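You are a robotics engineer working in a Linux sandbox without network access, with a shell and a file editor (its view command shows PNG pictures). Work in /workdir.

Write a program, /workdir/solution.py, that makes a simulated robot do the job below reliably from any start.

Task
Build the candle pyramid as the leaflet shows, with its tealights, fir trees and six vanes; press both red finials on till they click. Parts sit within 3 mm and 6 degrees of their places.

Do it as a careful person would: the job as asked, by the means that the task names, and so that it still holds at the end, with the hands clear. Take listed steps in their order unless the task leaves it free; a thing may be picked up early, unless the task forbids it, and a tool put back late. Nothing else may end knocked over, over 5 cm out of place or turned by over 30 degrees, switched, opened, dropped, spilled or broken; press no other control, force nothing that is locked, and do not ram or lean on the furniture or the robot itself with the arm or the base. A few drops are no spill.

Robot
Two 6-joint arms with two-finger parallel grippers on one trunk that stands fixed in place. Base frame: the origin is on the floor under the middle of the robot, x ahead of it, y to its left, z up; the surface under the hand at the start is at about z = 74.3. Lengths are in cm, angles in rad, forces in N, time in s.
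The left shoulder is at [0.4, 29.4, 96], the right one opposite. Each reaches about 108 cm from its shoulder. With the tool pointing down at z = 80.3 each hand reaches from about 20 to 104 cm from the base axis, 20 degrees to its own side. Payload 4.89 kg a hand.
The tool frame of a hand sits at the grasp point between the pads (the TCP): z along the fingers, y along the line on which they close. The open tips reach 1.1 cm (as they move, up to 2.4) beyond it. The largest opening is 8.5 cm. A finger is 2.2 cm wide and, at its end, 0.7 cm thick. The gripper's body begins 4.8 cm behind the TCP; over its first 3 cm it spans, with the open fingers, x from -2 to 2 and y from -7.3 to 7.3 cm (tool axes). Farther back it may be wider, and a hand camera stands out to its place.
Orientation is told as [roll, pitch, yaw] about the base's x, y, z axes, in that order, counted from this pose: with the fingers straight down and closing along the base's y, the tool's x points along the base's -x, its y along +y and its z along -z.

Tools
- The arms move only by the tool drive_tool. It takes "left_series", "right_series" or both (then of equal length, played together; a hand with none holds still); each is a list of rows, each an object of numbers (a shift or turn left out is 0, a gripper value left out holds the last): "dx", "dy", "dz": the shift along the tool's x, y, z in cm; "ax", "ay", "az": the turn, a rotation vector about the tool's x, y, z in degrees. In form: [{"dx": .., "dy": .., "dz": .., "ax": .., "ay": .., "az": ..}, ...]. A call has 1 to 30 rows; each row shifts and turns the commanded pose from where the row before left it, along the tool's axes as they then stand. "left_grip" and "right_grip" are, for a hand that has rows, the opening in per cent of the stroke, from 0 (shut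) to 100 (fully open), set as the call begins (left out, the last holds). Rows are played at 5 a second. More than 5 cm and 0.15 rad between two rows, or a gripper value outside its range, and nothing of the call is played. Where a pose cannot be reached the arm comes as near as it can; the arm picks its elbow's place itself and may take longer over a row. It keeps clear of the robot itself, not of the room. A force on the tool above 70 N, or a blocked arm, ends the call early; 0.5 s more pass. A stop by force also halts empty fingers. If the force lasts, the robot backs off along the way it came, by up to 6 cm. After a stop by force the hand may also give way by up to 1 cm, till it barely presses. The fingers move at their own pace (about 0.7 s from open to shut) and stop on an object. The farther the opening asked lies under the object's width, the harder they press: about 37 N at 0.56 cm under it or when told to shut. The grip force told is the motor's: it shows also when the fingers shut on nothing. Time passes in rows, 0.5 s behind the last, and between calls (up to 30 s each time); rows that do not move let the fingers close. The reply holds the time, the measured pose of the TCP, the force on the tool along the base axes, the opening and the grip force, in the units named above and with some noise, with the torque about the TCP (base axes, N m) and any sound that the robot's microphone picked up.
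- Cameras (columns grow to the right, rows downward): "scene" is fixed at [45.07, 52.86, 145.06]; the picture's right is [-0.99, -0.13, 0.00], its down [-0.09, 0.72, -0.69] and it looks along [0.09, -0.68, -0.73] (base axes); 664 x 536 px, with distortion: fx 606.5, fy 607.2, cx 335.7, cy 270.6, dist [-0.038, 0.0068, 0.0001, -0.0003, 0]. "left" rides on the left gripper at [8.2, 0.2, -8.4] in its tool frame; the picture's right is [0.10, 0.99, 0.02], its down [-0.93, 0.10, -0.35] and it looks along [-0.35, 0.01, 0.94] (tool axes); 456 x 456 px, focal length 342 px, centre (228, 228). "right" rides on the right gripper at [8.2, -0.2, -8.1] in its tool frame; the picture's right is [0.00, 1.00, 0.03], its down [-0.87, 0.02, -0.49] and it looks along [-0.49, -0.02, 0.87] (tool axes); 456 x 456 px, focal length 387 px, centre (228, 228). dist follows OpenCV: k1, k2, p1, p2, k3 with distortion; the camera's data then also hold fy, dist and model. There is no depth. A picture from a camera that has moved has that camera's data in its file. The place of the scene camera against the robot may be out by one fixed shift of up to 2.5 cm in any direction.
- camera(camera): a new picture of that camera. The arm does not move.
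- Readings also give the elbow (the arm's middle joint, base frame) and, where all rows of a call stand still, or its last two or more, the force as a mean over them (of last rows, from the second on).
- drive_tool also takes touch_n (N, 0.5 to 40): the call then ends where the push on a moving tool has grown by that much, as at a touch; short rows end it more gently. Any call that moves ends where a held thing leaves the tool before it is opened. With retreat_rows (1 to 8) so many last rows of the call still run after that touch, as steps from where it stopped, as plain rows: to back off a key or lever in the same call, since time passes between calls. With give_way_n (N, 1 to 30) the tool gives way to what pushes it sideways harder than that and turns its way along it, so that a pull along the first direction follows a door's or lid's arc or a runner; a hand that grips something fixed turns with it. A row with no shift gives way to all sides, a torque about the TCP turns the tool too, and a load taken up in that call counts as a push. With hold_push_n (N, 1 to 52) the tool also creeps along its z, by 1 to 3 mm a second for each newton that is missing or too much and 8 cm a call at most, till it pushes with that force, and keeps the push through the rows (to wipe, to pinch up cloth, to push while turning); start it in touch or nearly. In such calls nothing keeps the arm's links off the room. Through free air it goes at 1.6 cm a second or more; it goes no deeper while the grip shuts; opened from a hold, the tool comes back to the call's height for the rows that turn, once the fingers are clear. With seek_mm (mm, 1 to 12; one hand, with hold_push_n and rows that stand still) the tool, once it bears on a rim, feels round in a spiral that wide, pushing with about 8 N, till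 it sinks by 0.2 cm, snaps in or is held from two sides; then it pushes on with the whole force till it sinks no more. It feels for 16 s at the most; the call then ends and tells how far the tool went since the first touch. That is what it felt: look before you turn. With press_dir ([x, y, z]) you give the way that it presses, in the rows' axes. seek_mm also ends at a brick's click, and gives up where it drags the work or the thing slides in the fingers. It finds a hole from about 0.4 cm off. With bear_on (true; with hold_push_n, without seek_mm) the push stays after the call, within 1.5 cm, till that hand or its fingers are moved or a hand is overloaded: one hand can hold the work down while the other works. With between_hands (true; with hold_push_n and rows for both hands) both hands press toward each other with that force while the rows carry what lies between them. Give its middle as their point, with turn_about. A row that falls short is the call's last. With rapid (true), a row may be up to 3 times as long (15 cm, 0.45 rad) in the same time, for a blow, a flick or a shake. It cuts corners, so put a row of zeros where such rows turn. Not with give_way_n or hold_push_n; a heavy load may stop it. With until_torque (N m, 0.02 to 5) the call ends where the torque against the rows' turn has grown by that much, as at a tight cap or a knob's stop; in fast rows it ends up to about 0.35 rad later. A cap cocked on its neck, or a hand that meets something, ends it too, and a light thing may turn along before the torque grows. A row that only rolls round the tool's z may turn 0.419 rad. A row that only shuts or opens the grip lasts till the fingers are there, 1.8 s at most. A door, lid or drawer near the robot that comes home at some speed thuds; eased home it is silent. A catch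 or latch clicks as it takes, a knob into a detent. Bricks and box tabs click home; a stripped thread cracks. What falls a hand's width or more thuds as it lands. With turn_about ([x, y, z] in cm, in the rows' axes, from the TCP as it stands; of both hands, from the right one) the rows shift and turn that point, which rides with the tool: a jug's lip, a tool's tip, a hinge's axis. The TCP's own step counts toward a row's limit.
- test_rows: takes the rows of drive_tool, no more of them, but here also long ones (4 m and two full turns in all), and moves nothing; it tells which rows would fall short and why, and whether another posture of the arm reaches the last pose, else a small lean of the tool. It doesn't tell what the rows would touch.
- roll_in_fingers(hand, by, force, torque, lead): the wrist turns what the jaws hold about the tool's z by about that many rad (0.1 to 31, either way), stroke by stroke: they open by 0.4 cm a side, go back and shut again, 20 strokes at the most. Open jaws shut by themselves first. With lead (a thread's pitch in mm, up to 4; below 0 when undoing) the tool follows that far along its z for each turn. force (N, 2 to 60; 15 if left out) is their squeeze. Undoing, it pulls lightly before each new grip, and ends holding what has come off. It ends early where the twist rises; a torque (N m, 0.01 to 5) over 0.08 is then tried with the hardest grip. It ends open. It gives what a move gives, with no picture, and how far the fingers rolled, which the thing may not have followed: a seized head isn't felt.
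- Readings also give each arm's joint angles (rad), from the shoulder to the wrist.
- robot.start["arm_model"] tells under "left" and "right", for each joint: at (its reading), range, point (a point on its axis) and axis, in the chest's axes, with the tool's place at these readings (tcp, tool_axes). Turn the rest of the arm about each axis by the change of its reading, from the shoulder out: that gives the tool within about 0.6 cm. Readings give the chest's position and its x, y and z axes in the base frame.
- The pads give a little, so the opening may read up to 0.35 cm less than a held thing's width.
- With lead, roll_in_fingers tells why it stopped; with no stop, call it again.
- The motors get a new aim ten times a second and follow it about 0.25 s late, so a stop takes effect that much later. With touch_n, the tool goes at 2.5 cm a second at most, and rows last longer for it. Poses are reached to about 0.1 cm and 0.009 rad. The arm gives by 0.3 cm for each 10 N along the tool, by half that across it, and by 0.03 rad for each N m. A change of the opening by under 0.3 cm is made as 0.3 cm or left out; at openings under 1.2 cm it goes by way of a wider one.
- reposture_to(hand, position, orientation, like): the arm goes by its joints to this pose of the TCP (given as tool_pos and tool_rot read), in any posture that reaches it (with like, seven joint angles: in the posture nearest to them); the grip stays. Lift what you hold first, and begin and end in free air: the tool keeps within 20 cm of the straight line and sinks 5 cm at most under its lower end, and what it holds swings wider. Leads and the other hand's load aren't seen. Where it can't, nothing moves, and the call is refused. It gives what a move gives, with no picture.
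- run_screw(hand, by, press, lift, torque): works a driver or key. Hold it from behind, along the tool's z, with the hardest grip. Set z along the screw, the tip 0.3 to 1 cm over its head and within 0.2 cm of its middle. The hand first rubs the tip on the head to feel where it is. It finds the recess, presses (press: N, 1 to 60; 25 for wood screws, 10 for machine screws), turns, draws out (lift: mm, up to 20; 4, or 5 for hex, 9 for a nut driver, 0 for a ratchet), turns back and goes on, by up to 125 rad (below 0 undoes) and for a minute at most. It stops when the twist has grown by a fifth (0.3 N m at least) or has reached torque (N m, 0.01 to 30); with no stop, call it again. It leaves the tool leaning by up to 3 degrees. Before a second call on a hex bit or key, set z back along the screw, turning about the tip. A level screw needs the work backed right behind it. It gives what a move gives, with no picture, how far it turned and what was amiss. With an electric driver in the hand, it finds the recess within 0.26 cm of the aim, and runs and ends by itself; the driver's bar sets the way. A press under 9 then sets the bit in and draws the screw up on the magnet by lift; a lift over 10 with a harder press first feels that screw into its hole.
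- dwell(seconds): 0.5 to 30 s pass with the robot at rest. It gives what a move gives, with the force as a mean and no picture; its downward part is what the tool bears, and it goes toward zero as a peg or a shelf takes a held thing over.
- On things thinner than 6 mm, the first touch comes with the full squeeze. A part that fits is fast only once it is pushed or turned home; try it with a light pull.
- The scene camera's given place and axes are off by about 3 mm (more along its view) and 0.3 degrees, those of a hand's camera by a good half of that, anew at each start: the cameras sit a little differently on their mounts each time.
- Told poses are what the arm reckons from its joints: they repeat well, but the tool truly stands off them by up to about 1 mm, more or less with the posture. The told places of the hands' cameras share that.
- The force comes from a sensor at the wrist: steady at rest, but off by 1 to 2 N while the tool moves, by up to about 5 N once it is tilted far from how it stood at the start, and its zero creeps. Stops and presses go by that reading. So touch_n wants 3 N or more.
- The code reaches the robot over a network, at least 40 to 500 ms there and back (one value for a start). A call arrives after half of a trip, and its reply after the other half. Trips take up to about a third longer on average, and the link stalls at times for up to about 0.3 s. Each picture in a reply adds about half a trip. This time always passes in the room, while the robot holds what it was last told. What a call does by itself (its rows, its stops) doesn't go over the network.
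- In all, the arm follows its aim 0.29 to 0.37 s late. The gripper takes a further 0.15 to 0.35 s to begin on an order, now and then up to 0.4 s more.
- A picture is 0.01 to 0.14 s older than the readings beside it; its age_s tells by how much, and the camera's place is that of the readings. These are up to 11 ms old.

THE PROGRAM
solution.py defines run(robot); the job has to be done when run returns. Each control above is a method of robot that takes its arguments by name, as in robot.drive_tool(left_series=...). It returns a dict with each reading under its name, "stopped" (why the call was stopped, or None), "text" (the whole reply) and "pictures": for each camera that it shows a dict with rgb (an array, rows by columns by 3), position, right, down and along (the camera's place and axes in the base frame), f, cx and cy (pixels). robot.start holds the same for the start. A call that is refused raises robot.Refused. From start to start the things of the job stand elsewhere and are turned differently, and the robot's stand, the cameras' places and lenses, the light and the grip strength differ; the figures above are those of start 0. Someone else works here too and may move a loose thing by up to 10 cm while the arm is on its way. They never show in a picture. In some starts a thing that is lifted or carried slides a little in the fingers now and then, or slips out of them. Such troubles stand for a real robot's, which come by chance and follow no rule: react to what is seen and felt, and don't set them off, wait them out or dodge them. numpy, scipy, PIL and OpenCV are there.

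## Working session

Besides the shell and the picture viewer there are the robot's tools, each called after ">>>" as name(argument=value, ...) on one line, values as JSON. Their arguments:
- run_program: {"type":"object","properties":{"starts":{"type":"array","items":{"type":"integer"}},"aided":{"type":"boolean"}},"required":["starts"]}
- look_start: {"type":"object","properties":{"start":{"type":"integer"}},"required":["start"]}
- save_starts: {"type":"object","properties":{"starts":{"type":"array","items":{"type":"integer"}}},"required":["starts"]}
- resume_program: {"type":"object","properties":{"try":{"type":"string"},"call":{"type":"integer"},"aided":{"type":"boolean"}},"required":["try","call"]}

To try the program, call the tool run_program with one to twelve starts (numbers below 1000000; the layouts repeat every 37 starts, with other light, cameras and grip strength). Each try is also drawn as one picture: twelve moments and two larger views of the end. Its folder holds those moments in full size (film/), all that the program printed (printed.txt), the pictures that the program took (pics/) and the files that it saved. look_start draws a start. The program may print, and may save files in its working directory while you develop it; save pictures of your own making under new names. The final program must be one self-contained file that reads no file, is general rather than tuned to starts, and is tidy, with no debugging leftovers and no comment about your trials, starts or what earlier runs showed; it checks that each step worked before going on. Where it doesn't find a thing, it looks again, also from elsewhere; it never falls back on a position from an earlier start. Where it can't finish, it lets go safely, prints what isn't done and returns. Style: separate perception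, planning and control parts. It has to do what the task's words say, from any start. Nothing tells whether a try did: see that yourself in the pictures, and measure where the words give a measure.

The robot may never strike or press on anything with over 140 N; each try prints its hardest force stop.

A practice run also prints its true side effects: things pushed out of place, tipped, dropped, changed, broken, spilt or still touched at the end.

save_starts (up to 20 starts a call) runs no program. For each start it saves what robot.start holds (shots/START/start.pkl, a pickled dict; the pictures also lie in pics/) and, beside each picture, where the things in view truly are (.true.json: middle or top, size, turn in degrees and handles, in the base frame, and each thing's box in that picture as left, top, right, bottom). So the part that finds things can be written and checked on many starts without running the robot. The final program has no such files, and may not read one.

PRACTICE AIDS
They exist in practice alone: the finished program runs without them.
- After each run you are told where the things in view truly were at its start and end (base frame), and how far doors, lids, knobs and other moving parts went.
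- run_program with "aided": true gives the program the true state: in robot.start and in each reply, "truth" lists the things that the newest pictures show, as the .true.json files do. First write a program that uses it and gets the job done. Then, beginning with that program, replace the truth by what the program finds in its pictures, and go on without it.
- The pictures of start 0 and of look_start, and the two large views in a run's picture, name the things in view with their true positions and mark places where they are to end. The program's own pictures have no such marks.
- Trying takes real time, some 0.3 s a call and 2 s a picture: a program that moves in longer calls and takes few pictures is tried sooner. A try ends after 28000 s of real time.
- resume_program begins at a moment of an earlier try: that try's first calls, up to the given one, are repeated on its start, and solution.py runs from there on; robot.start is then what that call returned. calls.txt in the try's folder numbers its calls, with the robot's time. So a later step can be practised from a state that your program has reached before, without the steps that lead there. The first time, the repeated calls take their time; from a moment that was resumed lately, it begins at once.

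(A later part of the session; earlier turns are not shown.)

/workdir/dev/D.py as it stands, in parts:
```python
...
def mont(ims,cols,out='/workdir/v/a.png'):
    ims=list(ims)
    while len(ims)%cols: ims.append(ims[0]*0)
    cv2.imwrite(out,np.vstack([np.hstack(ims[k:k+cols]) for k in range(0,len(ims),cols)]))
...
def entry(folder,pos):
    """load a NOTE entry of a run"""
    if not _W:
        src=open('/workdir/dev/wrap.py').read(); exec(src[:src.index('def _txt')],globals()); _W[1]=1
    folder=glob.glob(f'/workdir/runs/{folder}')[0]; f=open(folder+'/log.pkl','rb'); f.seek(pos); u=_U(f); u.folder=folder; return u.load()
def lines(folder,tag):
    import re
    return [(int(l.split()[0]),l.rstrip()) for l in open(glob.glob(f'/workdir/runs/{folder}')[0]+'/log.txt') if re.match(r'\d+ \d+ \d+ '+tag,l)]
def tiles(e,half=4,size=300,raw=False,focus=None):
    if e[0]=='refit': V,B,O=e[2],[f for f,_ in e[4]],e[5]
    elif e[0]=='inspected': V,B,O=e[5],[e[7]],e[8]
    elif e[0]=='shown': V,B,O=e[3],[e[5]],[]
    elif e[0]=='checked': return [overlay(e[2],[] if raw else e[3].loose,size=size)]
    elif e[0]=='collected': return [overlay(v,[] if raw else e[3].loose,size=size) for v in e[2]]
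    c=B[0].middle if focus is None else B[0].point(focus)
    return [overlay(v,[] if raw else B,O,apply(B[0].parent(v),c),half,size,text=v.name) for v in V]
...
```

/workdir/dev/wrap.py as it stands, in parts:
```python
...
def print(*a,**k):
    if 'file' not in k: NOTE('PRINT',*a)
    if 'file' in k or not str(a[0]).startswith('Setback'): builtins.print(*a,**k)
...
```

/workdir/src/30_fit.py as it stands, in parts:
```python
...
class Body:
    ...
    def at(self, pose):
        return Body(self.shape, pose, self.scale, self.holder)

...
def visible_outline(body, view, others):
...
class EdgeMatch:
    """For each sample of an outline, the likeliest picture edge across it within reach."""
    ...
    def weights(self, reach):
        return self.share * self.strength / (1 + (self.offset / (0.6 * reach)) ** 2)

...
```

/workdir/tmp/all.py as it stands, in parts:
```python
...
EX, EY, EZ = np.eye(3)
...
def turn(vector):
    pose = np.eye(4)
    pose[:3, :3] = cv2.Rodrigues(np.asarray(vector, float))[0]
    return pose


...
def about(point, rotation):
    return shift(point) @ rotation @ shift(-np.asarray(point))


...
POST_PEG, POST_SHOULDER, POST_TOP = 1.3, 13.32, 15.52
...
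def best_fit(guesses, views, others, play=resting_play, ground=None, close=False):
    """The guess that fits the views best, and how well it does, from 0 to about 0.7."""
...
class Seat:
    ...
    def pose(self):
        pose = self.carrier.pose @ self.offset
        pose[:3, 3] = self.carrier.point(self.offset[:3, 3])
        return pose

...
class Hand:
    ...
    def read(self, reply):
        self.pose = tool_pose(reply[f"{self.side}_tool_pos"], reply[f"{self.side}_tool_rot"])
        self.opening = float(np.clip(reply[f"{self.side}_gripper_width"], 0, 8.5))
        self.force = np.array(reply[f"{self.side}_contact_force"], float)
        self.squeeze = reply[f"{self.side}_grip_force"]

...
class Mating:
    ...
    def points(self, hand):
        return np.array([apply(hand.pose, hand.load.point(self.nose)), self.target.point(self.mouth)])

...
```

```bash
cd /workdir && cat src/65_matings.py src/70_control.py; sed -n 1,75p src/55_routes.py
```

```text
@dataclass
class Mating:
    """A point of the held part (nose) that has to pass a point of the target (mouth) by a depth."""
    seat: Seat
    target: Body
    nose: np.ndarray
    mouth: np.ndarray
    depth: float
    standoff: float = 1.2
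    slant: float = 0.0

    @property
    def axis(self):
        return self.seat.pose[:3, 2]

    def points(self, hand):
        return np.array([apply(hand.pose, hand.load.point(self.nose)), self.target.point(self.mouth)])

    def height(self, hand):
        nose, mouth = self.points(hand)
        return dot(nose - mouth, self.axis)

    def tool(self, hand, height, scene):
        """The tool pose that has the part in line with its seat and the nose so far above the mouth."""
        part, seat_pose = hand.load, self.seat.pose
        if part.kind == "crossbar":
            first, second = (post.point(0, 0, POST_TOP) for post in scene.built("post"))
            seat_pose = frame(seat_pose[:3, 3], cross(self.axis, first - second), self.axis)
        goal = part.at(aligned(part.kind, hand.pose @ part.pose, seat_pose) @ turn(EY * self.slant))
        offset = self.target.point(self.mouth) + height * self.axis - goal.point(self.nose)
        return shift(offset) @ goal.pose @ inverse(part.pose)


def plan_matings(hand, seat, scene):
    """The steps that seat the held part. The crossbar, held aslant, meets one peg after another."""
    nose = EZ * hand.load.shape.bounds[0][2]
    mouth = apply(seat.offset, nose + JOINTS[seat.kind][2] * EZ)
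    if seat.kind != "crossbar":
        return [Mating(seat, seat.carrier, nose, mouth, seat.depth)]
    low, high = sorted(scene.built("post"), key=lambda post: -local(hand.pose @ hand.load.pose, post.middle)[0])
    return [Mating(seat, scene.built("turntable")[0], nose, SPINDLE_TOP * EZ, 2.0),
            Mating(seat, low, POST_X * EX, POST_TOP * EZ, 0.45, 1.0, 3.5 * DEG),
            Mating(seat, high, -POST_X * EX, POST_TOP * EZ, 0.6, 0.5, 3.5 * DEG)]


def plan_seat(hand, scene, shunned):
    """The best placing for the part as it is held, or None."""
    placing = best_placing(hand, hand.load.kind, inverse(hand.load.pose), hand.opening, scene, shunned)
    return placing if np.isfinite(placing.cost) else None


def resting_turns(part):
    """Turns of the tool in which its part would stay put on a flat ground, each with a cost."""
    turns = np.array([tool_pose(np.zeros(3), (0, pitch, 0)) for pitch in np.arange(-60, 61) * DEG])
    if part.kind == "vane":
        return [(turns[20:-20][np.ptp(carried(turns[20:-20], part.corners)[..., 2], axis=1).argmin()], 0)]
    tilts = angle_between((turns @ part.pose)[:, :3, 2], EZ)
    rests = [0, 93 * DEG] if part.kind in ("tree", "post", "finial") else [0]
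    return [(turns[abs(tilts - rest).argmin()], 30 * abs(tilts - rest).min() + 3 * rest) for rest in rests]


def plan_set_down(hand, hands, scene):
    """A tool pose that lays the held part on a free spot of the board, where it is easy to take up again."""
    part = hand.load
    spots = scene.board.point(lattice(range(-34, 35, 2), range(-19, 8, 2), [MAT_Z]))
    room = clearances(scene.things(), spots + 0.5 * EZ, 0.0, part.shape.radius + 3)
    spots = spots[np.argsort(0.02 * norm(spots - hand.pose[:3, 3]) - room)[:12]]
    tools, costs, fingers = [], [], hand_spheres(round(hand.opening, 1))
    for (level, cost), yaw in itertools.product(resting_turns(part), range(0, 360, 30)):
        tool = turn(EZ * yaw * DEG) @ level
        bottom = apply(tool, part.corners)[:, 2].min()
        fall = max(bottom + 0.1 - (apply(tool, fingers[:, :3])[:, 2] - fingers[:, 3]).min(), 0)
        tools += [shift(spot - [*apply(tool, part.middle)[:2], bottom - fall]) @ tool for spot in spots]
        costs += [cost + 10 * fall] * len(spots)
    tools = np.array(tools)
    costs += working_costs(hand, tools, hand.opening, 0.9, 3, scene)
    surface = carried(tools, part.point(part.shape.skin[::9, :3]))
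    costs += 10 * (1 - clearances(scene.things(), surface, 0.0, 1.0).min(1))
    if not np.isfinite(costs.min()):
        raise Setback(f"no place to set the {part.kind} down")
    tools = tools[np.argsort(costs)][:(costs < costs.min() + 3).sum()]
    if part.kind == "vane" or not scene.free_seats(part.kind):
        return tools[0]
    outcomes = [Body(part.shape, tool @ part.pose, part.scale) for tool in tools[::len(tools) // 16 + 1]]
    return plan_pickup(outcomes, part.kind, hands, scene).part.pose @ inverse(part.pose)


# ============================================================================ control


def rows_through(start, poses):
    rows = []
    for before, after in zip([start, *poses], poses):
        step = inverse(before) @ after
        values = [*step[:3, 3], *turn_vector(step) / DEG]
        rows.append({key: round(float(v), 4) for key, v in zip(("dx", "dy", "dz", "ax", "ay", "az"), values)})
    return rows


def apart(first, second):
    """How far two poses are apart; 0.1 rad counts as much as 1 cm."""
    return max(norm((first - second)[:3, 3]), 10 * norm(turn_vector(first @ inverse(second))))


def straight(start, goal, step):
    """Poses on the straight way to the goal, at most step apart."""
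    count = int(np.ceil(max(apart(start, goal) / step, norm(turn_vector(goal @ inverse(start))) / 0.12, 1)))
    return np.array([blend(start, goal, k / count) for k in range(1, count + 1)])


class Rig:
    """Moves the arms, works the grippers and takes the pictures."""

    def __init__(self, robot):
        self.robot, self.scene, self.palettes, self.snaps = robot, None, {}, 0
        self.hands = [Hand(side, robot.start) for side in SIDES]

    def partner(self, hand):
        return self.hands[hand is self.hands[0]]

    def nearest(self, point):
        return min(self.hands, key=lambda hand: norm(hand.rest[:3, 3] - point))

    def ask(self, control, hand, poses, **options):
        try:
            return control(**{f"{hand.side}_series": rows_through(hand.aim, poses)}, **options)
        except self.robot.Refused as refusal:
            raise NoWay(f"the {hand.side} arm refused ({refusal})") from refusal

    def drive(self, hand, poses, opening=None, **options):
        """Plays the poses as rows. Returns whether a touch that was asked for ended them."""
        if opening is not None:
            options[f"{hand.side}_grip"] = float(np.clip(100 * opening / 8.5, 0, 100))
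        poses = list(poses)
        for _ in range(len(poses) // 30 + 6):
            if not poses:
                return False
            batch = poses[:30]
            reply = self.ask(self.robot.drive_tool, hand, batch, **options)
            for each in self.hands:
                each.read(reply)
            self.snaps += reply.get("heard", "").count("snap") - reply.get("heard", "").count("pop")
            stopped = reply["stopped"] or "out of reach" * ("out of reach" in reply["text"])
            if not stopped:
                hand.aim, poses = batch[-1], poses[30:]
            elif "as much as was asked" in stopped:
                run = (batch[-1] - hand.aim)[:3, 3]
                share = dot((hand.pose - hand.aim)[:3, 3], run) / (dot(run, run) + 1e-9)
                hand.aim = blend(hand.aim, batch[-1], np.clip(share, 0, 1))
                return True
            else:
                hand.aim = hand.pose
                NOTE("stopped", stopped[:70], hand.opening, hand.squeeze)
                if "left the tool" not in stopped:
                    break
                if hand.load and not self.holds(hand):
                    self.scene.lost.append(hand.unload())
                    raise Slipped(f"a {self.scene.lost[-1].kind} slipped out of the fingers")
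                poses = poses[np.argmin([apart(hand.pose, pose) for pose in batch]):]
        raise Setback(f"the {hand.side} arm did not arrive ({stopped})")

    def reaches(self, hand, poses):
        """Whether the robot itself would play the poses to the end."""
        return "fall short" not in self.ask(self.robot.test_rows, hand, poses[::-(len(poses) // 30 + 1)][::-1])["text"]

    def travel(self, hand, goal, opening=None):
        """Goes through free air to the goal if there is a way, and says whether there was."""
        crowd = self.partner(hand).spheres()
        for poses in itertools.islice(free_routes(hand, goal, self.scene, crowd, max(hand.opening, opening or 0)), 5):
            if self.reaches(hand, poses):
                hand.trail = [*hand.trail[-60:], *poses]
                self.drive(hand, poses, opening)
                hand.aim = blend(hand.aim, hand.pose, 0.25)
                return True
            NOTE("refused", hand.side, sphere_gaps(*hand.spheres(poses), *crowd).min(), poses, self.hands)
        return False

    def go(self, hand, goal, opening=None):
        """Travels to the goal: if need be by way of the rest pose, or after the other arm has made way."""
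        partner = self.partner(hand)
        if self.travel(hand, goal, opening):
            return
        for each in [hand] if partner.load else [partner, hand, partner]:
            if apart(each.pose, each.rest) > 1 and self.travel(each, each.rest) and self.travel(hand, goal, opening):
                return
        raise NoWay(f"no free way for the {hand.side} arm")

    def park(self, hand):
        """Takes the arm out of the way; a loaded one stays over the table if it can."""
        waiting = tool_pose(self.scene.board.point(-36 * hand.kinematics.mirror[1], -14, 14), np.zeros(3))
        if not (hand.load and self.travel(hand, waiting)) and apart(hand.pose, hand.rest) > 1:
            self.go(hand, hand.rest)

    def untangle(self):
        """Brings both arms to rest, in whichever order they can get there."""
        for hand in 2 * sorted(self.hands, key=lambda each: not each.load):
            if apart(hand.pose, hand.rest) > 1:
                self.travel(hand, hand.rest)

    def rise(self, hand, height):
        """Goes straight up to the height, as far as the arm reaches."""
        poses = straight(hand.aim, shift(0, 0, max(height - hand.aim[2, 3], 0)) @ hand.aim, 3)
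        self.drive(hand, poses[np.minimum.accumulate(hand.kinematics.slack(poses)) > 0])

    def slide(self, hand, goal, step=0.5, touch=None):
        """Goes straight to the goal; with touch (N) it stops at that force and says so."""
        return self.drive(hand, straight(hand.aim, goal, step), **({"touch_n": touch} if touch else {}))

    def centre(self, hand, goal, nose):
        """Goes to the goal and then nudges the tool until a point of it (nose) is in place."""
        if self.slide(hand, goal, 0.4, 4):
            return False
        for _ in range(3):
            miss = apply(goal, nose) - apply(hand.pose, nose)
            NOTE("miss", miss)
            if abs(miss[:2]).max() < 0.055:
                break
            self.slide(hand, shift(0.8 * miss * (abs(miss) > 0.05)) @ hand.aim)
        return True

    def set_fingers(self, hand, opening):
        self.drive(hand, [hand.aim], opening)

    def grip_gently(self, hand, width):
        """Closes in short strokes, each a little tighter, until the pads just hold."""
        for under in np.arange(0.13, 0.3, 0.02):
            self.set_fingers(hand, width - under + 0.4)
            self.set_fingers(hand, width - under)
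            first = hand.squeeze
            self.slide(hand, hand.aim)
            NOTE("gentle", under, first, hand.squeeze)
            if min(first, hand.squeeze) > 1.05:
                break

    def holds(self, hand):
        """Whether the hand still has its part. A gentle grip hardly shows in the readings, so there it looks."""
        return hand.grips or hand.load.kind == "tealight" and not is_gone(hand.load, self.view(hand), [])

    def back_off(self, hand):
        self.slide(hand, hand.aim @ shift(0, 0, -APPROACH), 1.2)

    def press(self, hand, direction, force):
        """Pushes harder and harder, up to the force, until something snaps home; then eases off."""
        start, snaps = hand.aim, self.snaps
        for _ in range(28):
            if self.snaps > snaps or -dot(hand.force, direction) > force:
                break
            self.slide(hand, shift(0.15 * direction) @ hand.aim)
            NOTE("pressing", hand.force, local(start, hand.pose[:3, 3]), self.snaps)
        self.slide(hand, start)

    def view(self, hand):
        """A picture by the hand's camera, taken once the arm has settled."""
        time.sleep(0.45)
        picture = self.robot.camera(camera=hand.side)["pictures"][hand.side]
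        hand.pose = told_pose(picture) @ inverse(hand.told_mount)
        view = View(picture, told_pose(picture) @ hand.correction, hand.side,
                    {each.side: each.pose for each in self.hands}, [each.fingers() for each in self.hands])
        view.palette = self.palettes.get(hand.side)
        return view

    def look(self, hand, target, distance, penalty, sees=None):
        """Brings the hand's camera to a good place (see vantages) and takes a picture there."""
        partner = self.partner(hand)
        crowd = partner.spheres() if partner.load else hand.neighbour
        trouble = NoWay(f"the {hand.side} camera finds no place to look from")
        for pose in itertools.islice(vantages(hand, target, distance, penalty, self.scene.obstacles(), crowd, sees), 4):
            try:
                self.go(hand, pose)
                return self.view(hand)
            except NoWay as setback:
                NOTE("look failed", str(setback))
                trouble = setback
        raise trouble

    def look_round(self, hand, points, elevation, screens, earlier=(), count=2):
        """Close views of some points from well apart, past the bodies that may screen them."""
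        target, views = points.mean(0), []
        screens = [body for body in screens if body.distance(points).min() > 0.3]

        def penalty(directions, _):
            return (25 * (np.arcsin(directions[:, 2]) - elevation * DEG) ** 2
                    + sum(14 * (directions @ unit(view.eye - target)) ** 2 for view in views)
                    + sum(5 * (directions @ unit(view.eye - target)) ** 2 for view in earlier))

        def sees(eye):
            return not any(body.screens(points, eye, 0.25).any() for body in screens)

        for _ in range(count):
            views.append(self.look(hand, target, 20, penalty, sees))
        return views

class Hand:
    """What is known of one arm: its readings, its camera's mount and the part that it holds."""

    def __init__(self, side, start):
        self.side, self.kinematics, self.load = side, Kinematics(side, start), None
        self.read(start)
        self.told_mount = inverse(self.pose) @ told_pose(start["pictures"][side])
        self.aim, self.correction, self.trail, self.chance = self.pose, np.eye(4), [], np.random.default_rng(0)
        self.rest, other = self.kinematics.rest, Kinematics(SIDES[side == "left"], start)
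        self.neighbour = other.spheres(other.rest, 8.5)

    def read(self, reply):
        self.pose = tool_pose(reply[f"{self.side}_tool_pos"], reply[f"{self.side}_tool_rot"])
        self.opening = float(np.clip(reply[f"{self.side}_gripper_width"], 0, 8.5))
        self.force = np.array(reply[f"{self.side}_contact_force"], float)
        self.squeeze = reply[f"{self.side}_grip_force"]

    @property
    def mount(self):
        return self.told_mount @ self.correction

    @property
    def grips(self):
        return self.squeeze > 0.7 and self.opening > 0.13

    def unload(self):
        """Gives up the held part, at its pose in the room."""
        part, self.load = self.load, None
        return Body(part.shape, self.pose @ part.pose, part.scale)

    def fingers(self):
        return Body(finger_shape(round(self.opening, 1)), self.pose)

    def spheres(self, poses=None, opening=None):
        """Spheres that fill the arm and what it holds."""
        poses = np.reshape(self.pose if poses is None else poses, (-1, 4, 4))
        centres, radii = self.kinematics.spheres(poses, self.opening if opening is None else opening)
        if self.load is None:
            return centres, radii
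        skin = self.load.shape.skin[:, :3]
        points = self.load.point(skin[::len(skin) // 70 + 1])
        return np.hstack([centres, carried(poses, points)]), np.r_[radii, np.zeros(len(points))]


def cheapest(costs, acceptable, limit=400):
    """The index of the cheapest finite cost that passes the test, or None."""
    order = np.argsort(costs)[:limit]
    return next((k for k in order if np.isfinite(costs[k]) and acceptable(k)), None)


def stepping_stones(hand, goal, scene):
    """Poses by which a route may go: its two ends, the way that the hand came, and others round them."""
    kinematics, chance, ends = hand.kinematics, hand.chance, [hand.pose, goal]
    inward = scene.board.pose[:3, 1]
    exits = [shift(rise * EZ + aside) @ pose for pose in ends for rise in (0, 4, 10, 18, 28)
             for aside in (0, -7 * pose[:3, 2], 9 * inward, 16 * unit((hand.rest - pose)[:3, 3] * [1, 1, 0]))][1:]
    anchors = np.array([kinematics.coordinates(pose) for pose in (*ends, hand.rest)])
    shares = chance.dirichlet([0.4, 0.4, 0.25], (2, 200 if hand.load else 90))
    scattered = np.c_[shares[0] @ anchors[:, :4], shares.mean(0) @ anchors[:, 4:]]
    scattered += chance.normal((0, 0, 7, 0, 0, 0, 0), (8, 8, 7, 0, 0.2, 0.2, 0.3), scattered.shape)
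    over_board = local(scene.board.pose, scattered[90:, :3])
    over_board[:, 1:] = chance.uniform((-17, 4), (-2, 22), (len(over_board), 2))
    scattered[90:, :3] = apply(scene.board.pose, over_board)
    return np.array([*ends, hand.rest, *exits, *hand.trail[-60::3], *kinematics.poses(scattered)])


def leg_costs(hand, stones, scene):
    """The seconds from each stone to each other; with a load they count more where a fall would be bad."""
    seconds = np.array([0.3 + hand.kinematics.travel(stone, stones) for stone in stones])
    if hand.load:
        places = carried(stones, hand.load.middle[None])
        seconds *= 1 + np.mean([scene.fall_cost(k * places + (1 - k) * places[:, 0]) for k in (0.15, 0.5, 0.85)], 0)
    return seconds
```

```bash
cd /workdir && cat src/20_models.py; awk '$3>=800 && $3<=1120' runs/040_start1249/log.txt | cut -c1-210
```

```text
# ============================================================================ part models
# Every part has its z axis upward as it stands in the pyramid. The whole kit shares one
# scale, which is measured on the base plate.

WOOD, BROWN, RED, GREEN, FELT, TABLE, BRASS, STEEL, HOLE, BLACK = range(10)

POST_X = 9.625
RING_CENTRES = [(a * 5.985, b * 4.925) for b in (1, -1) for a in (-1, 1)]
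BEARING_TOP, BEARING_DEPTH = 0.27, 1.18
DISC_FOOT, DISC_TOP, SPINDLE_TOP = 1.6, 2.57, 20.19
TREE_HOLES = [2.72 * heading((120 * k - 90) * DEG) + DISC_TOP * EZ for k in range(3)]
TREE_PEG = 0.85
POST_PEG, POST_SHOULDER, POST_TOP = 1.3, 13.32, 15.52
BAR_HEIGHT = 1.16
HUB_DISC, HUB_BORE = 1.31, 2.3
SLOTS = [turn(EZ * 60 * k * DEG) @ shift(2.618, 0, HUB_DISC) for k in range(6)]
TENON, BLOCK_TOP = 1.27, 1.66
BLADE_PITCH = 27.7 * DEG
BLADE = shift(0, 0, 0.943) @ turn(EX * BLADE_PITCH)
FINIAL_TOP = 2.96
MAT, MAT_Z, TABLE_Z, TABLE_EDGE = (-39.45, 39.45, -24.0, 10.5), -1.9, -2.8, -28


def base_shape():
    plate = [Prism(mirrored([(11.778, 5.99), (9.863, 7.906)]), -1.41, 0, BROWN),
             Prism(mirrored([(12.13, 6.17), (10.04, 8.26)]), MAT_Z, -1.41, BROWN),
             Lathe([(1.03, 0), (1.03, BEARING_TOP), (0, BEARING_TOP)], BRASS)]
    rings = [Ring(1.96, 2.263, 0.51, BRASS, centre) for centre in RING_CENTRES]
    return Shape(plate + rings, [round_hole(side * POST_X * EX, 0.53) for side in (1, -1)], 0.4)


def tealight_shape():
    return Shape([Lathe([(0, 0), (1.845, 0), (1.845, 1.4)], STEEL),
                  Lathe([(1.5, 1.44), (1.755, 1.5), (0, 1.5)], RED)])


def turntable_shape():
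    return Shape([Lathe([(0, 0), (0.2, 0), (0.285, 0.12), (0.285, DISC_FOOT)], STEEL),
                  Lathe([(0, DISC_FOOT), (4.16, DISC_FOOT), (4.16, DISC_TOP), (0.666, DISC_TOP),
                         (0.666, 9.35), (0.45, 9.55), (0, 9.55)], WOOD),
                  Lathe([(0.285, 9.55), (0.285, 19.98), (0.12, SPINDLE_TOP), (0, SPINDLE_TOP)], STEEL)],
                 [round_hole(hole, 0.33) for hole in TREE_HOLES])


def tree_shape():
    return Shape([Lathe([(0, 0), (0.21, 0), (0.283, 0.07), (0.283, TREE_PEG)], WOOD),
                  Lathe([(0, TREE_PEG), (0.665, TREE_PEG), (0.665, 1.62)], BROWN),
                  Lathe([(0, 1.62), (1.147, 1.62), (1.147, 2.5), (0.61, 3.36), (0.968, 3.36), (0.968, 3.62),
                         (0.45, 4.57), (0.69, 4.57), (0.69, 4.85), (0, 6.24)], GREEN)], spacing=0.15)


def post_shape():
    return Shape([Lathe([(0, 0), (0.4, 0), (0.48, 0.08), (0.48, POST_PEG), (0.958, POST_PEG), (0.958, 2.68),
                         (0.7, 2.96), (0.9, 3.51), (0.67, 4.01), (0.862, 4.71), (0.862, 10.2), (0.68, 10.9),
                         (0.9, 11.4), (0.68, 11.87), (0.958, 12.12), (0.958, POST_SHOULDER),
                         (0.383, POST_SHOULDER), (0.383, 15.42), (0.28, POST_TOP), (0, POST_TOP)], WOOD)])


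def crossbar_shape():
    corner = [10.28, 0.54] + 0.695 * heading(np.array([0, 30, 60, 90]) * DEG)[:, :2]
    holes = [round_hole(np.array([x, 0, z]), 0.44, facing)
             for x in (-POST_X, 0, POST_X) for z, facing in ((BAR_HEIGHT, 1), (0, -1))]
    return Shape([Prism(mirrored(corner), 0, BAR_HEIGHT, BROWN)], holes, 0.3)


def finial_shape():
    return Shape([Lathe([(0, 0), (0.92, 0), (0.92, 1.09), (0.55, 1.38), (0.81, 1.73), (0.81, 2.03),
                         (0.56, 2.38), (0, FINIAL_TOP)], RED)], [round_hole(np.zeros(3), 0.42, -1)], 0.15)


def hub_shape():
    underside = shift(0, 0, -HUB_DISC) @ turn(EX * np.pi)
    holes = [slot(pose @ face, 0.523, 0.296) for pose in SLOTS for face in (np.eye(4), underside)]
    return Shape([Lathe([(0, 0), (3.555, 0), (3.555, HUB_DISC), (0.844, HUB_DISC), (0.844, 3.54),
                         (0.51, 3.96), (0, 3.96)], BROWN)], holes + [round_hole(np.zeros(3), 0.38, -1)])


def blade_half_width(x):
    return 0.58 + 0.242 * x


def vane_shape():
    half = np.array([(7.298, 0.327), (7.1, 0.9), (6.621, 1.667), (6.36, 1.923), (5.95, 2.02), (0.45, 0.69)])
    return Shape([Prism(rectangle(0.733, 0.548), 0, BLOCK_TOP, RED),
                  Prism(rectangle(0.458, 0.222), -TENON, 0, WOOD),
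                  Prism(np.vstack([half, half[::-1] * [1, -1]]), -0.12, 0.12, WOOD, BLADE)], spacing=0.15)


BASE = base_shape()
SHAPES = {"tealight": tealight_shape(), "turntable": turntable_shape(), "tree": tree_shape(),
          "post": post_shape(), "crossbar": crossbar_shape(), "finial": finial_shape(),
          "hub": hub_shape(), "vane": vane_shape()}
KINDS = {shape: kind for kind, shape in SHAPES.items()}
COUNTS = {"tealight": 4, "turntable": 1, "tree": 3, "post": 2, "crossbar": 1, "finial": 2, "hub": 1, "vane": 6}

# In the leaflet's order: what carries each kind, its places there, and how far it slides in.
JOINTS = {"tealight": ("base", [shift(x, y, 0.09) for x, y in RING_CENTRES], 0.42),
          "turntable": ("base", [shift(0, 0, BEARING_TOP - BEARING_DEPTH)], BEARING_DEPTH),
          "tree": ("turntable", [shift(hole - TREE_PEG * EZ) for hole in TREE_HOLES], TREE_PEG),
          "post": ("base", [shift(side * POST_X, 0, -POST_PEG) for side in (1, -1)], POST_PEG),
          "crossbar": ("base", [shift(0, 0, POST_SHOULDER - POST_PEG)], POST_TOP - POST_SHOULDER),
          "finial": ("post", [shift(0, 0, POST_SHOULDER + BAR_HEIGHT)], POST_TOP - POST_SHOULDER - BAR_HEIGHT),
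          "hub": ("turntable", [shift(0, 0, SPINDLE_TOP - HUB_BORE)], HUB_BORE),
          "vane": ("hub", SLOTS, TENON)}
RIDERS = {"turntable": "tree", "hub": "vane"}
ROUND = ("tealight", "turntable", "tree", "post", "finial", "hub")


def box(x0, x1, y0, y1, z0, z1, paint=WOOD):
    return Prism(np.array([(x1, y0), (x1, y1), (x0, y1), (x0, y0)], float), z0, z1, paint)


def zone(*limits):
    return Shape([box(*limits)], spacing=5.0)


def board_shapes():
    """The kit's board with its holders. Its frame is that of the base plate as it comes in the kit."""
    holders = [(x, y, 1.16, 0.96, 1.37) for x in (16.89, 28.95) for y in (-3.75, -11.27, -18.8)]
    holders += [(x, -7.23, 1.06, 1.06, 0.91) for x in (-17.87, -23.65, -29.44)]
    holders += [(x, 3.88, 1.35, 1.35, 1.37) for x in (-29.44, -35.24)] + [(-20.75, 3.88, 1.5, 1.5, 1.55)]
    holders += [(x, -20.07, 0.48, 2.0, 0.74) for x in (-5.79, 5.79)]
    return ([Shape([box(*MAT, TABLE_Z, MAT_Z, FELT)], spacing=2.0)]
            + [Shape([box(x - a, x + a, y - b, y + b, MAT_Z, MAT_Z + h)]) for x, y, a, b, h in holders])


def keep_out_shapes():
    """Room left for the table, the leaflet's stand, the cloth and the tray, in the same frame."""
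    leaflet = Prism(np.array([(22, TABLE_Z), (60, TABLE_Z), (60, 30), (33, 30)], float), -30, 30, WOOD,
                    frame(np.zeros(3), EZ, EX))
    return [zone(-70, 70, -29.5, 60, TABLE_Z - 4, TABLE_Z), Shape([leaflet], spacing=5.0),
            zone(43, 62, 0, 15, TABLE_Z, 1.5), zone(32, 62, 17, 50, TABLE_Z, 0)]


BOARD, KEEP_OUT = board_shapes(), keep_out_shapes()
UNSURVEYED = [zone(-48, -10, -28, 16, TABLE_Z, 20), zone(-48, 50, -28, 16, TABLE_Z, 5)]
TRUNK = Shape([box(-30, 16, -70, 70, 0, 81)], spacing=10.0)


def within_plate(x, y, inset=0.0):
    return np.max([abs(x) - 11.8, abs(y) - 7.9, 0.7 * (abs(x) + abs(y) - 17.8)], 0) < -inset


def within_board(x, y, inset=0.0):
    return np.max([abs(x) - MAT[1], MAT[2] - y, y - MAT[3]], 0) < -inset


def tip_reach(opening):
    """How far the finger tips stand beyond the TCP; the linkage swings them out as they close."""
    return np.sqrt(5.715 ** 2 - (opening / 2 - 0.57) ** 2) - 3.28


@lru_cache(maxsize=None)
def finger_shape(opening):
    tip, gap = tip_reach(opening), opening / 2
    solids = []
    for half_x, y0, y1, z0, z1 in ((1.1, gap, gap + 0.7, tip - 3.75, tip),
                                   (0.8, gap + 0.7, gap + 1.4, tip - 4.5, tip - 0.6),
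                                   (1.9, gap, gap + 3.3, tip - 7.5, tip - 4.0),
                                   (2.0, 0, 7.2, -10, -4.8), (4.0, 0, 4.2, -28, -8)):
        solids += [box(-half_x, half_x, y0, y1, z0, z1, BLACK), box(-half_x, half_x, -y1, -y0, z0, z1, BLACK)]
    return Shape(solids, spacing=2.0)


@lru_cache(maxsize=None)
def hand_spheres(opening):
    """Spheres (x, y, z, radius) that fill the gripper and its camera, in the tool frame."""
    tip, gap = tip_reach(opening), opening / 2
    finger = [(x, gap + 0.35, tip - back, 0.35)
              for x in (-0.75, -0.25, 0.25, 0.75) for back in (0.35, 0.95, 1.7, 2.5, 3.4)]
    finger += [(0, gap + 0.75, tip - back, 0.72) for back in (1.25, 2.3, 3.4)]
    finger += [(x, gap + 0.8, tip - 4.7, 0.8) for x in (-1.1, 1.1)]
    knuckle, elbow = np.array([gap + 2.2, tip - 5.3]), np.array([5.3 + 0.23 * gap, -6.6 - 0.5 * gap])
    finger += [(x, *(knuckle + k * (elbow - knuckle)), 1.1) for x in (-0.6, 0.6) for k in (0, 0.35, 0.7, 1)]
    finger += [(0, 1.2, -6.7, 2.0), (0, 2.5, -8.5, 2.1)]
    body = [(0, 0, z, 4.2) for z in (-12, -15, -18, -21, -24, -27)]
    body += [(-5, 0, -9.4, 1.9), (-5, 0, -11.5, 1.9), (8.2, 0, -9.9, 2.3), (5.6, 0, -11.2, 1.5)]
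    return np.vstack([finger, np.array(finger) * [1, -1, 1, 1], body])

826541 377 801 felt False 1.60 0.02 [-1.40 0.30 3.40]
826773 381 804 refit post 0.48 [0.03 -0.03 0.03] [-0.07 -0.17 0.03] base 0.53 [0.01 -0.01 0.04] [0.01 0.01 -0.00]
834720 381 804 placed post [0.02 -0.01 0.01] [-0.12 -0.18 0.00]
834965 381 804 placed post [0.02 -0.01 0.01] [-0.12 -0.18 0.00]
835210 381 804 placed post [0.02 -0.01 0.01] [-0.12 -0.18 0.00]
835455 381 804 state
881361 381 804 route left 1.80 17
881402 384 814 route left 1.80 14
881443 387 822 inspected post 0.48 0.05 0.19
889001 387 822 pickup post left 1.71 1.86 0.19 [65.83 9.56 88.22]
889267 387 822 route left 1.80 11
889308 390 829 there post 0.42 0.97 0.44
889481 390 829 checked
898757 393 837 gripped False 1.86 1.83 40.20 [-0.50 0.20 1.20]
898991 395 839 refit post 0.42 [0.01 0.12 -0.02] [0.75 0.53 -0.01]
905791 395 839 route left 1.80 7
905832 397 845 stopped stopped in row 15 (left hand): the held thing left the tool; the comma 1.13 1.70
905948 400 848 route right 1.80 10
905990 403 853 route right 1.80 22
906032 406 863 refit post 0.06 [-2.90 0.36 0.36] [0.60 13.94 -0.26] base 0.44 [-0.02 0.05 -0.00] [-0.06 -0.07 -0.05]
915022 411 870 refit post 0.03 [-0.11 -0.06 -0.04] [-0.66 0.24 3.05] base 0.48 [0.02 0.02 -0.00] [0.03 0.02 -0.05]
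922969 411 870 route right 1.80 4
923011 414 875 route left 1.80 16
923052 416 881 route right 1.80 16
923094 419 887 route right 1.80 17
923136 422 893 refit base 0.49 [-0.09 -0.02 -0.01] [-0.02 -0.01 0.01]
931660 422 893 inspected post 0.04 7.94 3.34
940142 422 893 route right 1.80 16
940184 424 900 route left 1.80 15
940225 427 904 route left 1.80 20
940266 430 910 route left 1.80 16
940307 433 917 refit base 0.45 [0.12 -0.10 0.06] [-0.06 -0.01 -0.07]
948828 433 917 inspected post 0.07 0.41 2.93
957307 433 917 PRINT Setback: the post does not sit in its place.
957376 435 921 route left 1.80 17
957417 437 926 route right 1.80 15
957459 440 930 route right 1.80 9
957501 443 934 route right 1.80 8
957543 446 939 post [0.09 0.06 0.06 0.05]
957732 446 939 post [0.44 0.19 0.11 0.07]
957921 446 939 collected {}
968919 446 939 route left 1.80 15
968960 449 946 route left 1.80 13
969001 452 951 inspected post 0.41 0.12 98.06
976559 452 951 pickup post left 5.03 1.86 53.06 [62.84 -2.22 77.25]
976825 452 951 route left 1.80 10
976866 455 958 there crossbar 0.65 0.98 0.70
977043 455 958 there post 0.82 0.96 0.43
977216 455 958 checked
986501 458 965 gripped False 1.86 1.80 40.60 [-1.00 1.30 -3.00]
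986735 460 968 refit post 0.37 [0.13 0.13 0.13] [0.88 -2.40 0.02]
993535 460 968 route left 1.80 18
993576 465 979 route right 1.80 17
993618 468 986 route right 1.80 18
993660 471 994 refit post 0.43 [-0.03 0.06 -0.09] [-0.30 1.82 -0.01] base 0.45 [-0.09 0.08 -0.02] [0.13 -0.10 0.17]
1002650 472 998 miss [-0.02 0.06 -0.03]
1002831 473 999 miss [0.01 -0.02 -0.01]
1003012 474 1002 felt True 1.63 0.60 [0.70 2.00 -0.40]
1003244 475 1004 felt True 1.63 0.60 [1.10 2.00 -0.40]
1003476 478 1007 route right 1.80 22
1003518 481 1016 route right 1.80 20
1003560 484 1026 refit post 0.40 [0.07 -0.01 -0.01] [-0.04 -0.32 0.02] base 0.44 [0.00 -0.04 -0.02] [-0.02 0.09 -0.03]
1012550 485 1030 miss [-0.04 -0.02 -0.01]
1012731 486 1033 felt True 1.63 0.58 [0.90 2.80 0.90]
1012963 487 1034 felt True 1.63 0.58 [0.80 2.60 0.70]
1013195 490 1037 route right 1.80 21
1013237 493 1047 route right 1.80 22
1013279 496 1055 refit post 0.41 [-0.03 -0.02 0.01] [-0.09 0.04 0.00] base 0.45 [0.01 -0.01 0.01] [0.03 -0.05 0.12]
1022269 497 1059 miss [0.01 -0.06 0.01]
1022450 498 1060 miss [0.02 -0.05 0.02]
1022631 499 1063 felt True 1.59 0.59 [0.30 2.10 0.60]
1022863 500 1065 felt True 1.59 0.59 [0.40 2.50 0.40]
1023095 503 1068 route right 1.80 19
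1023137 506 1077 route right 1.80 18
1023179 509 1086 refit post 0.43 [-0.02 -0.03 0.02] [-0.05 0.05 0.00] base 0.45 [0.00 0.02 -0.01] [0.04 -0.04 -0.00]
1032169 510 1089 miss [-0.08 -0.05 -0.00]
1032350 511 1091 miss [-0.07 -0.02 -0.01]
1032531 512 1092 miss [-0.05 -0.03 -0.00]
1032712 513 1095 felt True 1.62 0.61 [0.50 3.20 0.90]
1032944 514 1096 felt True 1.62 0.62 [0.30 3.10 0.90]
1033176 517 1099 route right 1.80 25
1033218 521 1111 route right 1.80 18
1033260 524 1120 refit post 0.40 [0.12 0.02 -0.02] [-0.02 -0.46 0.01] base 0.46 [0.02 -0.05 0.02] [-0.01 0.08 0.17]
```

```bash
cd /workdir/dev && cat > /workdir/tmp/a.py <<'E'
exec(open('D.py').read())
R='040_start1249'
ims=[]
e=entry(R,969001); ims+=tiles(e,10,400)+tiles(e,10,400,raw=True)[:1]
e=entry(R,993660); ims+=tiles(e,9,400)
mont(ims,3)
E
OMP_NUM_THREADS=1 python /workdir/tmp/a.py; awk '$3>=1480 && $3<=1720' ../runs/040_start1249/log.txt | grep -v route | cut -c1-190
```

```text
1162557 702 1480 felt True 1.63 0.57 [-0.70 1.60 1.30]
1162789 703 1481 felt True 1.63 0.57 [-0.90 1.50 1.70]
1163105 712 1496 refit post 0.41 [0.00 0.03 -0.02] [-0.00 0.06 -0.00] base 0.47 [0.00 -0.01 -0.01] [0.05 0.06 -0.21]
1172095 713 1500 miss [0.04 -0.15 -0.05]
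1172276 714 1501 miss [0.08 -0.03 0.06]
1172457 715 1502 miss [0.03 -0.02 -0.03]
1172638 716 1506 felt True 1.64 0.59 [-1.20 1.60 1.40]
1172870 717 1507 felt True 1.64 0.59 [-1.30 1.70 1.70]
1173102 719 1510 PRINT Setback: the post does not go in.
1173368 738 1563 post [0.10 0.10 0.07 0.05]
1173557 738 1563 post [0.07 0.06 0.06 0.05]
1173746 738 1563 collected {'post': 1}
1185194 784 1641 post [0.08 0.07 0.06 0.04]
1185383 784 1641 post [0.09 0.06 0.05 0.05]
1185572 784 1641 collected {'post': 1}
1206017 793 1658 post [0.05 0.04 0.03 0.02]
1206206 793 1658 post [0.15 0.12 0.05 0.04]
1206395 793 1658 collected {'post': 1}
1217305 802 1671 post [0.09 0.06 0.05 0.05]
1217494 802 1671 post [0.06 0.06 0.05 0.04]
1217683 802 1671 collected {'post': 1}
1228590 811 1685 post [0.07 0.04 0.04 0.03]
1228779 811 1685 post [0.07 0.06 0.05 0.05]
1228968 811 1685 collected {'post': 1}
1239872 820 1698 post [0.10 0.08 0.07 0.06]
1240061 820 1698 post [0.11 0.07 0.04 0.04]
1240250 820 1698 collected {'post': 1}
1251154 829 1713 post [0.04 0.04 0.04 0.03]
1251343 829 1713 post [0.19 0.18 0.18 0.17]
1251532 829 1713 collected {'post': 1}
```

View /workdir/v/a.png

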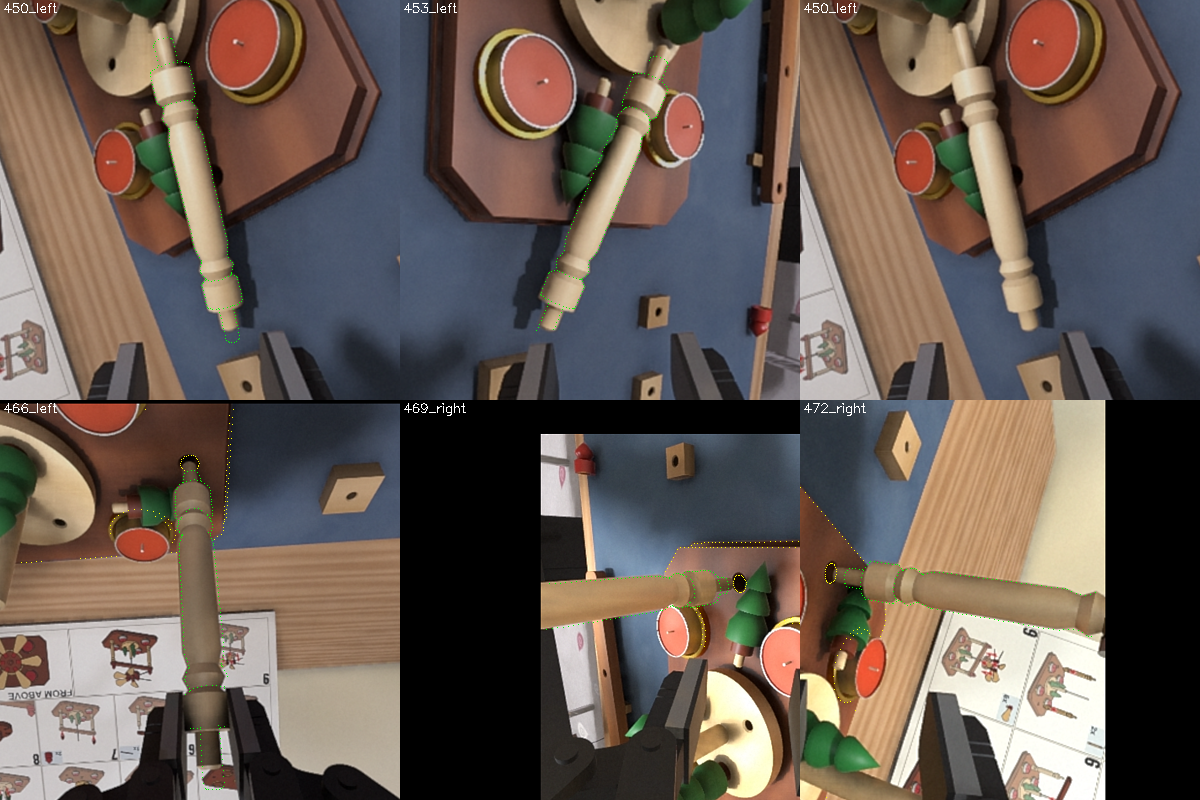

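```bash
cd /workdir/dev && cat > /workdir/tmp/a.py <<'E'
exec(open('D.py').read())
def flip(b,z=(POST_PEG+POST_SHOULDER)/2): return b.at(b.pose@about(b.scale*z*EZ,turn(EX*np.pi)))
import re
def ends(b,V,O):
    # support of the pegs only
    out=[]
    for v in V:
        o=visible_outline(b,v,O)
        if len(o.points)<4: continue
        m=EdgeMatch(b,o,v,v.pose,1.0); w=m.weights(1.0); z=o.points[:,2]
        k=(z<POST_PEG-.1)|(z>POST_SHOULDER+.1)
        out.append((w[k].sum(),m.share[k].sum()))
    return np.sum(out,0)
for R in sorted(os.listdir('/workdir/runs')):
    if not os.path.exists(f'/workdir/runs/{R}/log.pkl') or int(R[:3])<20: continue
    for pos,l in lines(R,'inspected post'):
        w=l.split()
        if float(w[7])>45 and float(w[5])>.15:
            try: e=entry(R,pos)
            except Exception as x: print(R,'ERR',x); continue
            V,b,O=e[5],e[7],e[8]
            r=[best_fit([g],V,O,close=True) for g in (b,flip(b),flip(b,7.76))]
            print(R,pos,w[5:8],[round(x[1],3) for x in r],[ends(x[0],V,O).round(0) for x in r])
R='040_start1249'
for pos in (986735,993660,1003560,898991):
    e=entry(R,pos); V,b,O=e[2],e[4][0][0],e[5]
    r=[best_fit([g],V,O,close_play,close=True) for g in (b,flip(b))]
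    print(R,pos,[round(x[1],3) for x in r],[ends(x[0],V,O).round(0) for x in r])
E
OMP_NUM_THREADS=1 python /workdir/tmp/a.py; sed -n 1,286p ../src/30_fit.py | grep -n "def \|^class "
```

```text
020_start14 865503 ['0.26', '1.86', '98.19'] [np.float64(0.441), np.float64(0.335), np.float64(0.191)] [array([28., 59.]), array([ 6., 61.]), array([ 9., 61.])]
026_start28 ERR [Errno 2] No such file or directory: '/workdir/runs/026_start28/calls.txt'
030_start1 1006248 ['0.48', '6.76', '96.17'] [np.float64(0.487), np.float64(0.392), np.float64(0.244)] [array([23., 52.]), array([ 6., 60.]), array([11., 62.])]
030_start19 955253 ['0.35', '4.64', '82.82'] [np.float64(0.372), np.float64(0.525), np.float64(0.294)] [array([ 6., 63.]), array([35., 59.]), array([19., 58.])]
030_start19 989737 ['0.38', '1.77', '89.95'] [np.float64(0.536), np.float64(0.422), np.float64(0.274)] [array([17., 29.]), array([ 3., 29.]), array([ 7., 26.])]
030_start19 997223 ['0.27', '31.29', '88.45'] [np.float64(0.397), np.float64(0.336), np.float64(0.535)] [array([ 5., 32.]), array([12., 35.]), array([16., 29.])]
030_start19 1015875 ['0.30', '1.96', '90.00'] [np.float64(0.529), np.float64(0.353), np.float64(0.267)] [array([25., 43.]), array([ 3., 46.]), array([12., 43.])]
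030_start19 1043607 ['0.25', '31.37', '89.14'] [np.float64(0.272), np.float64(0.311), np.float64(0.552)] [array([11., 44.]), array([13., 48.]), array([24., 44.])]
030_start19 1051093 ['0.41', '31.36', '90.07'] [np.float64(0.502), np.float64(0.382), np.float64(0.271)] [array([24., 45.]), array([ 5., 49.]), array([12., 43.])]
030_start19 1069745 ['0.26', '31.41', '89.39'] [np.float64(0.28), np.float64(0.388), np.float64(0.573)] [array([13., 62.]), array([28., 59.]), array([36., 59.])]
030_start19 1097109 ['0.42', '31.40', '89.94'] [np.float64(0.595), np.float64(0.434), np.float64(0.283)] [array([38., 56.]), array([ 6., 48.]), array([ 9., 51.])]
030_start19 1131634 ['0.45', '1.67', '91.07'] [np.float64(0.536), np.float64(0.346), np.float64(0.26)] [array([31., 58.]), array([ 4., 60.]), array([11., 60.])]
036_start449 888132 ['0.32', '31.38', '97.25'] [np.float64(0.374), np.float64(0.383), np.float64(0.677)] [array([ 8., 44.]), array([ 3., 29.]), array([24., 33.])]
036_start449 1052057 ['0.43', '1.34', '85.23'] [np.float64(0.484), np.float64(0.318), np.float64(0.22)] [array([35., 62.]), array([ 4., 55.]), array([ 8., 55.])]
040_start1249 969001 ['0.41', '0.12', '98.06'] [np.float64(0.413), np.float64(0.494), np.float64(0.252)] [array([ 6., 54.]), array([21., 61.]), array([ 6., 52.])]
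040_start1249 1296469 ['0.43', '0.08', '89.85'] [np.float64(0.434), np.float64(0.303), np.float64(0.22)] [array([24., 55.]), array([ 4., 51.]), array([ 8., 48.])]
040_start1249 1819389 ['0.20', '0.21', '89.21'] [np.float64(0.203), np.float64(0.211), np.float64(0.209)] [array([ 3., 43.]), array([ 1., 28.]), array([ 2., 36.])]
040_start1249 986735 [np.float64(0.367), np.float64(0.499)] [array([ 4., 34.]), array([19., 32.])]
040_start1249 993660 [np.float64(0.256), np.float64(0.312)] [array([ 7., 55.]), array([26., 64.])]
040_start1249 1003560 [np.float64(0.251), np.float64(0.266)] [array([11., 59.]), array([21., 63.])]
040_start1249 898991 [np.float64(0.415), np.float64(0.25)] [array([14., 27.]), array([ 2., 23.])]
13:class View:
16:    def __init__(self, picture, pose, camera, tools=None, fingers=()):
25:    def eye(self):
28:    def project(self, points, pose=None):
36:    def shows(self, pixels, border=2):
40:    def channels(self):
46:    def chroma(self):
50:    def paint(self, paint):
63:def told_pose(picture):
70:def sample(image, pixels):
79:class Body:
87:    def kind(self):
90:    def parent(self, view):
93:    def point(self, *xyz):
97:    def middle(self):
101:    def corners(self):
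104:    def at(self, pose):
107:    def near_line(self, body, view):
112:    def screens(self, points, eye, grow, parent=np.eye(4)):
120:    def hides(self, points, view, grow=0.08):
123:    def footing(self, points):
127:    def distance(self, points):
131:def visible_outline(body, view, others):
145:class EdgeMatch:
148:    def __init__(self, body, outline, view, camera, reach):
165:    def search(self, view, tangent, reach):
181:    def paint_factor(self, view, line):
191:    def weights(self, reach):
194:    def jacobian(self, pivot, axes):
200:def spread(shifts, degrees, scale=1e-6):
208:class Fit:
216:    def __init__(self, unknown, views, others=(), mounts=None, jitter=FIXED, ground=None):
225:    def bodies(self):
229:    def rows_of(self, k):
232:    def camera(self, k):
236:    def mount(self, name):
240:    def outlines(self):
246:    def run(self, *stages):
254:    def step(self, outlines, reach):
284:    def support(self, i=0):
```

```bash
cd /workdir && grep -h " stopped .*left the tool" runs/0[234]*/log.txt | awk '{print $(NF-1), $NF}' | sort -k2 -n | tr '\n' '|'; echo; grep -h " gripped " runs/0[34]*/log.txt | awk '$6<3.4 || $6>4 {printf "%d\n",$8/3}' | sort -n | uniq -c | tr '\n' '|'; echo; grep -v route runs/040_start1244/log.txt | awk '$1>=380000 && $1<=560000' | cut -c1-200
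```

```text
0.32 0.00|0.41 0.00|0.79 0.00|0.82 0.00|0.84 0.00|0.94 0.00|1.04 0.00|1.12 0.00|1.39 0.00|1.48 0.00|3.40 0.00|3.44 0.00|3.48 0.00|3.48 0.00|3.48 0.00|3.48 0.00|4.45 0.00|0.27 0.10|0.27 0.10|0.28 0.10|0.32 0.10|0.70 0.10|0.79 0.10|0.79 0.10|0.79 0.10|0.81 0.10|0.85 0.10|0.88 0.10|0.91 0.10|0.95 0.10|0.99 0.10|1.00 0.10|1.28 0.10|3.44 0.10|3.52 0.10|4.44 0.10|4.64 0.10|2.03 0.20|0.86 0.70|0.96 1.10|2.16 1.10|3.60 1.60|1.13 1.70|3.76 2.10|0.85 2.30|3.76 2.40|3.76 2.40|3.63 3.50|2.56 4.90|0.53 5.10|3.57 7.00|0.51 13.10|0.00 24.40|0.00 25.20|0.00 37.40|0.00 38.40|0.00 44.30|0.00 44.40|0.00 46.40|0.00 51.60|0.00 60.80|0.00 61.40|0.00 64.00|0.00 72.20|0.00 72.50|0.00 76.80|
      2 4|     45 5|     34 6|     48 7|     55 8|     13 9|     18 10|     30 11|     28 12|     41 13|     38 14|     37 15|     67 16|     38 17|     30 18|     48 19|     31 20|     40 21|     23 22|     32 23|     15 24|     15 25|      1 26|     12 28|     27 29|     16 30|      5 31|      1 32|
418009 198 354 inspected turntable 0.65 0.10 0.57
425570 198 354 pickup turntable left 1.02 1.28 54.54 [77.09 28.67 82.84]
425882 202 365 there turntable 0.76 0.99 0.63
426060 202 365 there tree 0.74 0.98 0.63
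426233 202 365 checked
434481 205 372 gripped False 1.28 1.24 93.10 [1.00 -0.20 0.70]
434715 207 374 refit turntable 0.17 [0.06 -0.04 0.04] [-0.02 -1.29 -11.01]
441685 219 398 refit turntable 0.11 [0.12 0.12 -0.14] [0.82 1.57 48.31] base 0.42 [0.07 0.05 0.02] [0.03 0.03 -0.03]
450678 220 398 refit turntable 0.15 [-0.16 0.14 0.02] [1.39 1.06 41.89]
457481 221 401 PRINT Setback: the turntable is not over its place.
457676 231 417 refit turntable 0.11 [0.48 0.26 -0.13] [0.90 -2.19 -0.97] base 0.49 [-0.01 -0.05 -0.03] [0.02 -0.05 -0.02]
466669 232 417 refit turntable 0.11 [0.08 0.18 -0.03] [1.19 -0.34 0.23]
473472 233 420 PRINT Setback: the turntable is not over its place.
473583 239 441 stopped out of reach 2.16 0.00
473641 239 441 PRINT Setback: the left arm did not arrive (out of reach).
474382 286 511 turntable [0.23 0.14 0.11 0.08]
474576 286 511 collected {}
494156 292 524 inspected turntable 0.17 0.34 3.70
501719 292 524 pickup turntable right 1.34 1.28 58.64 [86.38 -21.57 82.75]
502033 295 532 there turntable 0.80 0.88 0.05
502211 295 532 checked turntable
510463 295 532 PRINT Setback: a turntable is no longer where it was.
510661 306 548 turntable [0.20 0.07 0.06 0.06]
510855 306 548 collected {}
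520897 312 558 inspected turntable 0.12 0.40 2.20
528460 312 558 PRINT Setback: a turntable is not where it was.
528652 323 574 turntable [0.18 0.08 0.06 0.05]
528846 323 574 turntable [0.44 0.14 0.13 0.05]
529040 323 574 collected {}
539082 329 586 inspected turntable 0.49 0.18 22.43
546645 329 586 pickup turntable right 2.33 1.28 62.43 [85.49 -23.10 82.39]
546959 333 595 there hub 0.31 0.96 0.62
547131 333 595 there turntable 0.99 0.99 0.63
547309 333 595 checked
555561 336 602 gripped False 1.28 1.24 92.80 [0.50 -0.50 -0.30]
555795 338 604 refit turntable 0.53 [0.01 0.02 0.03] [0.02 0.09 -1.47]
```

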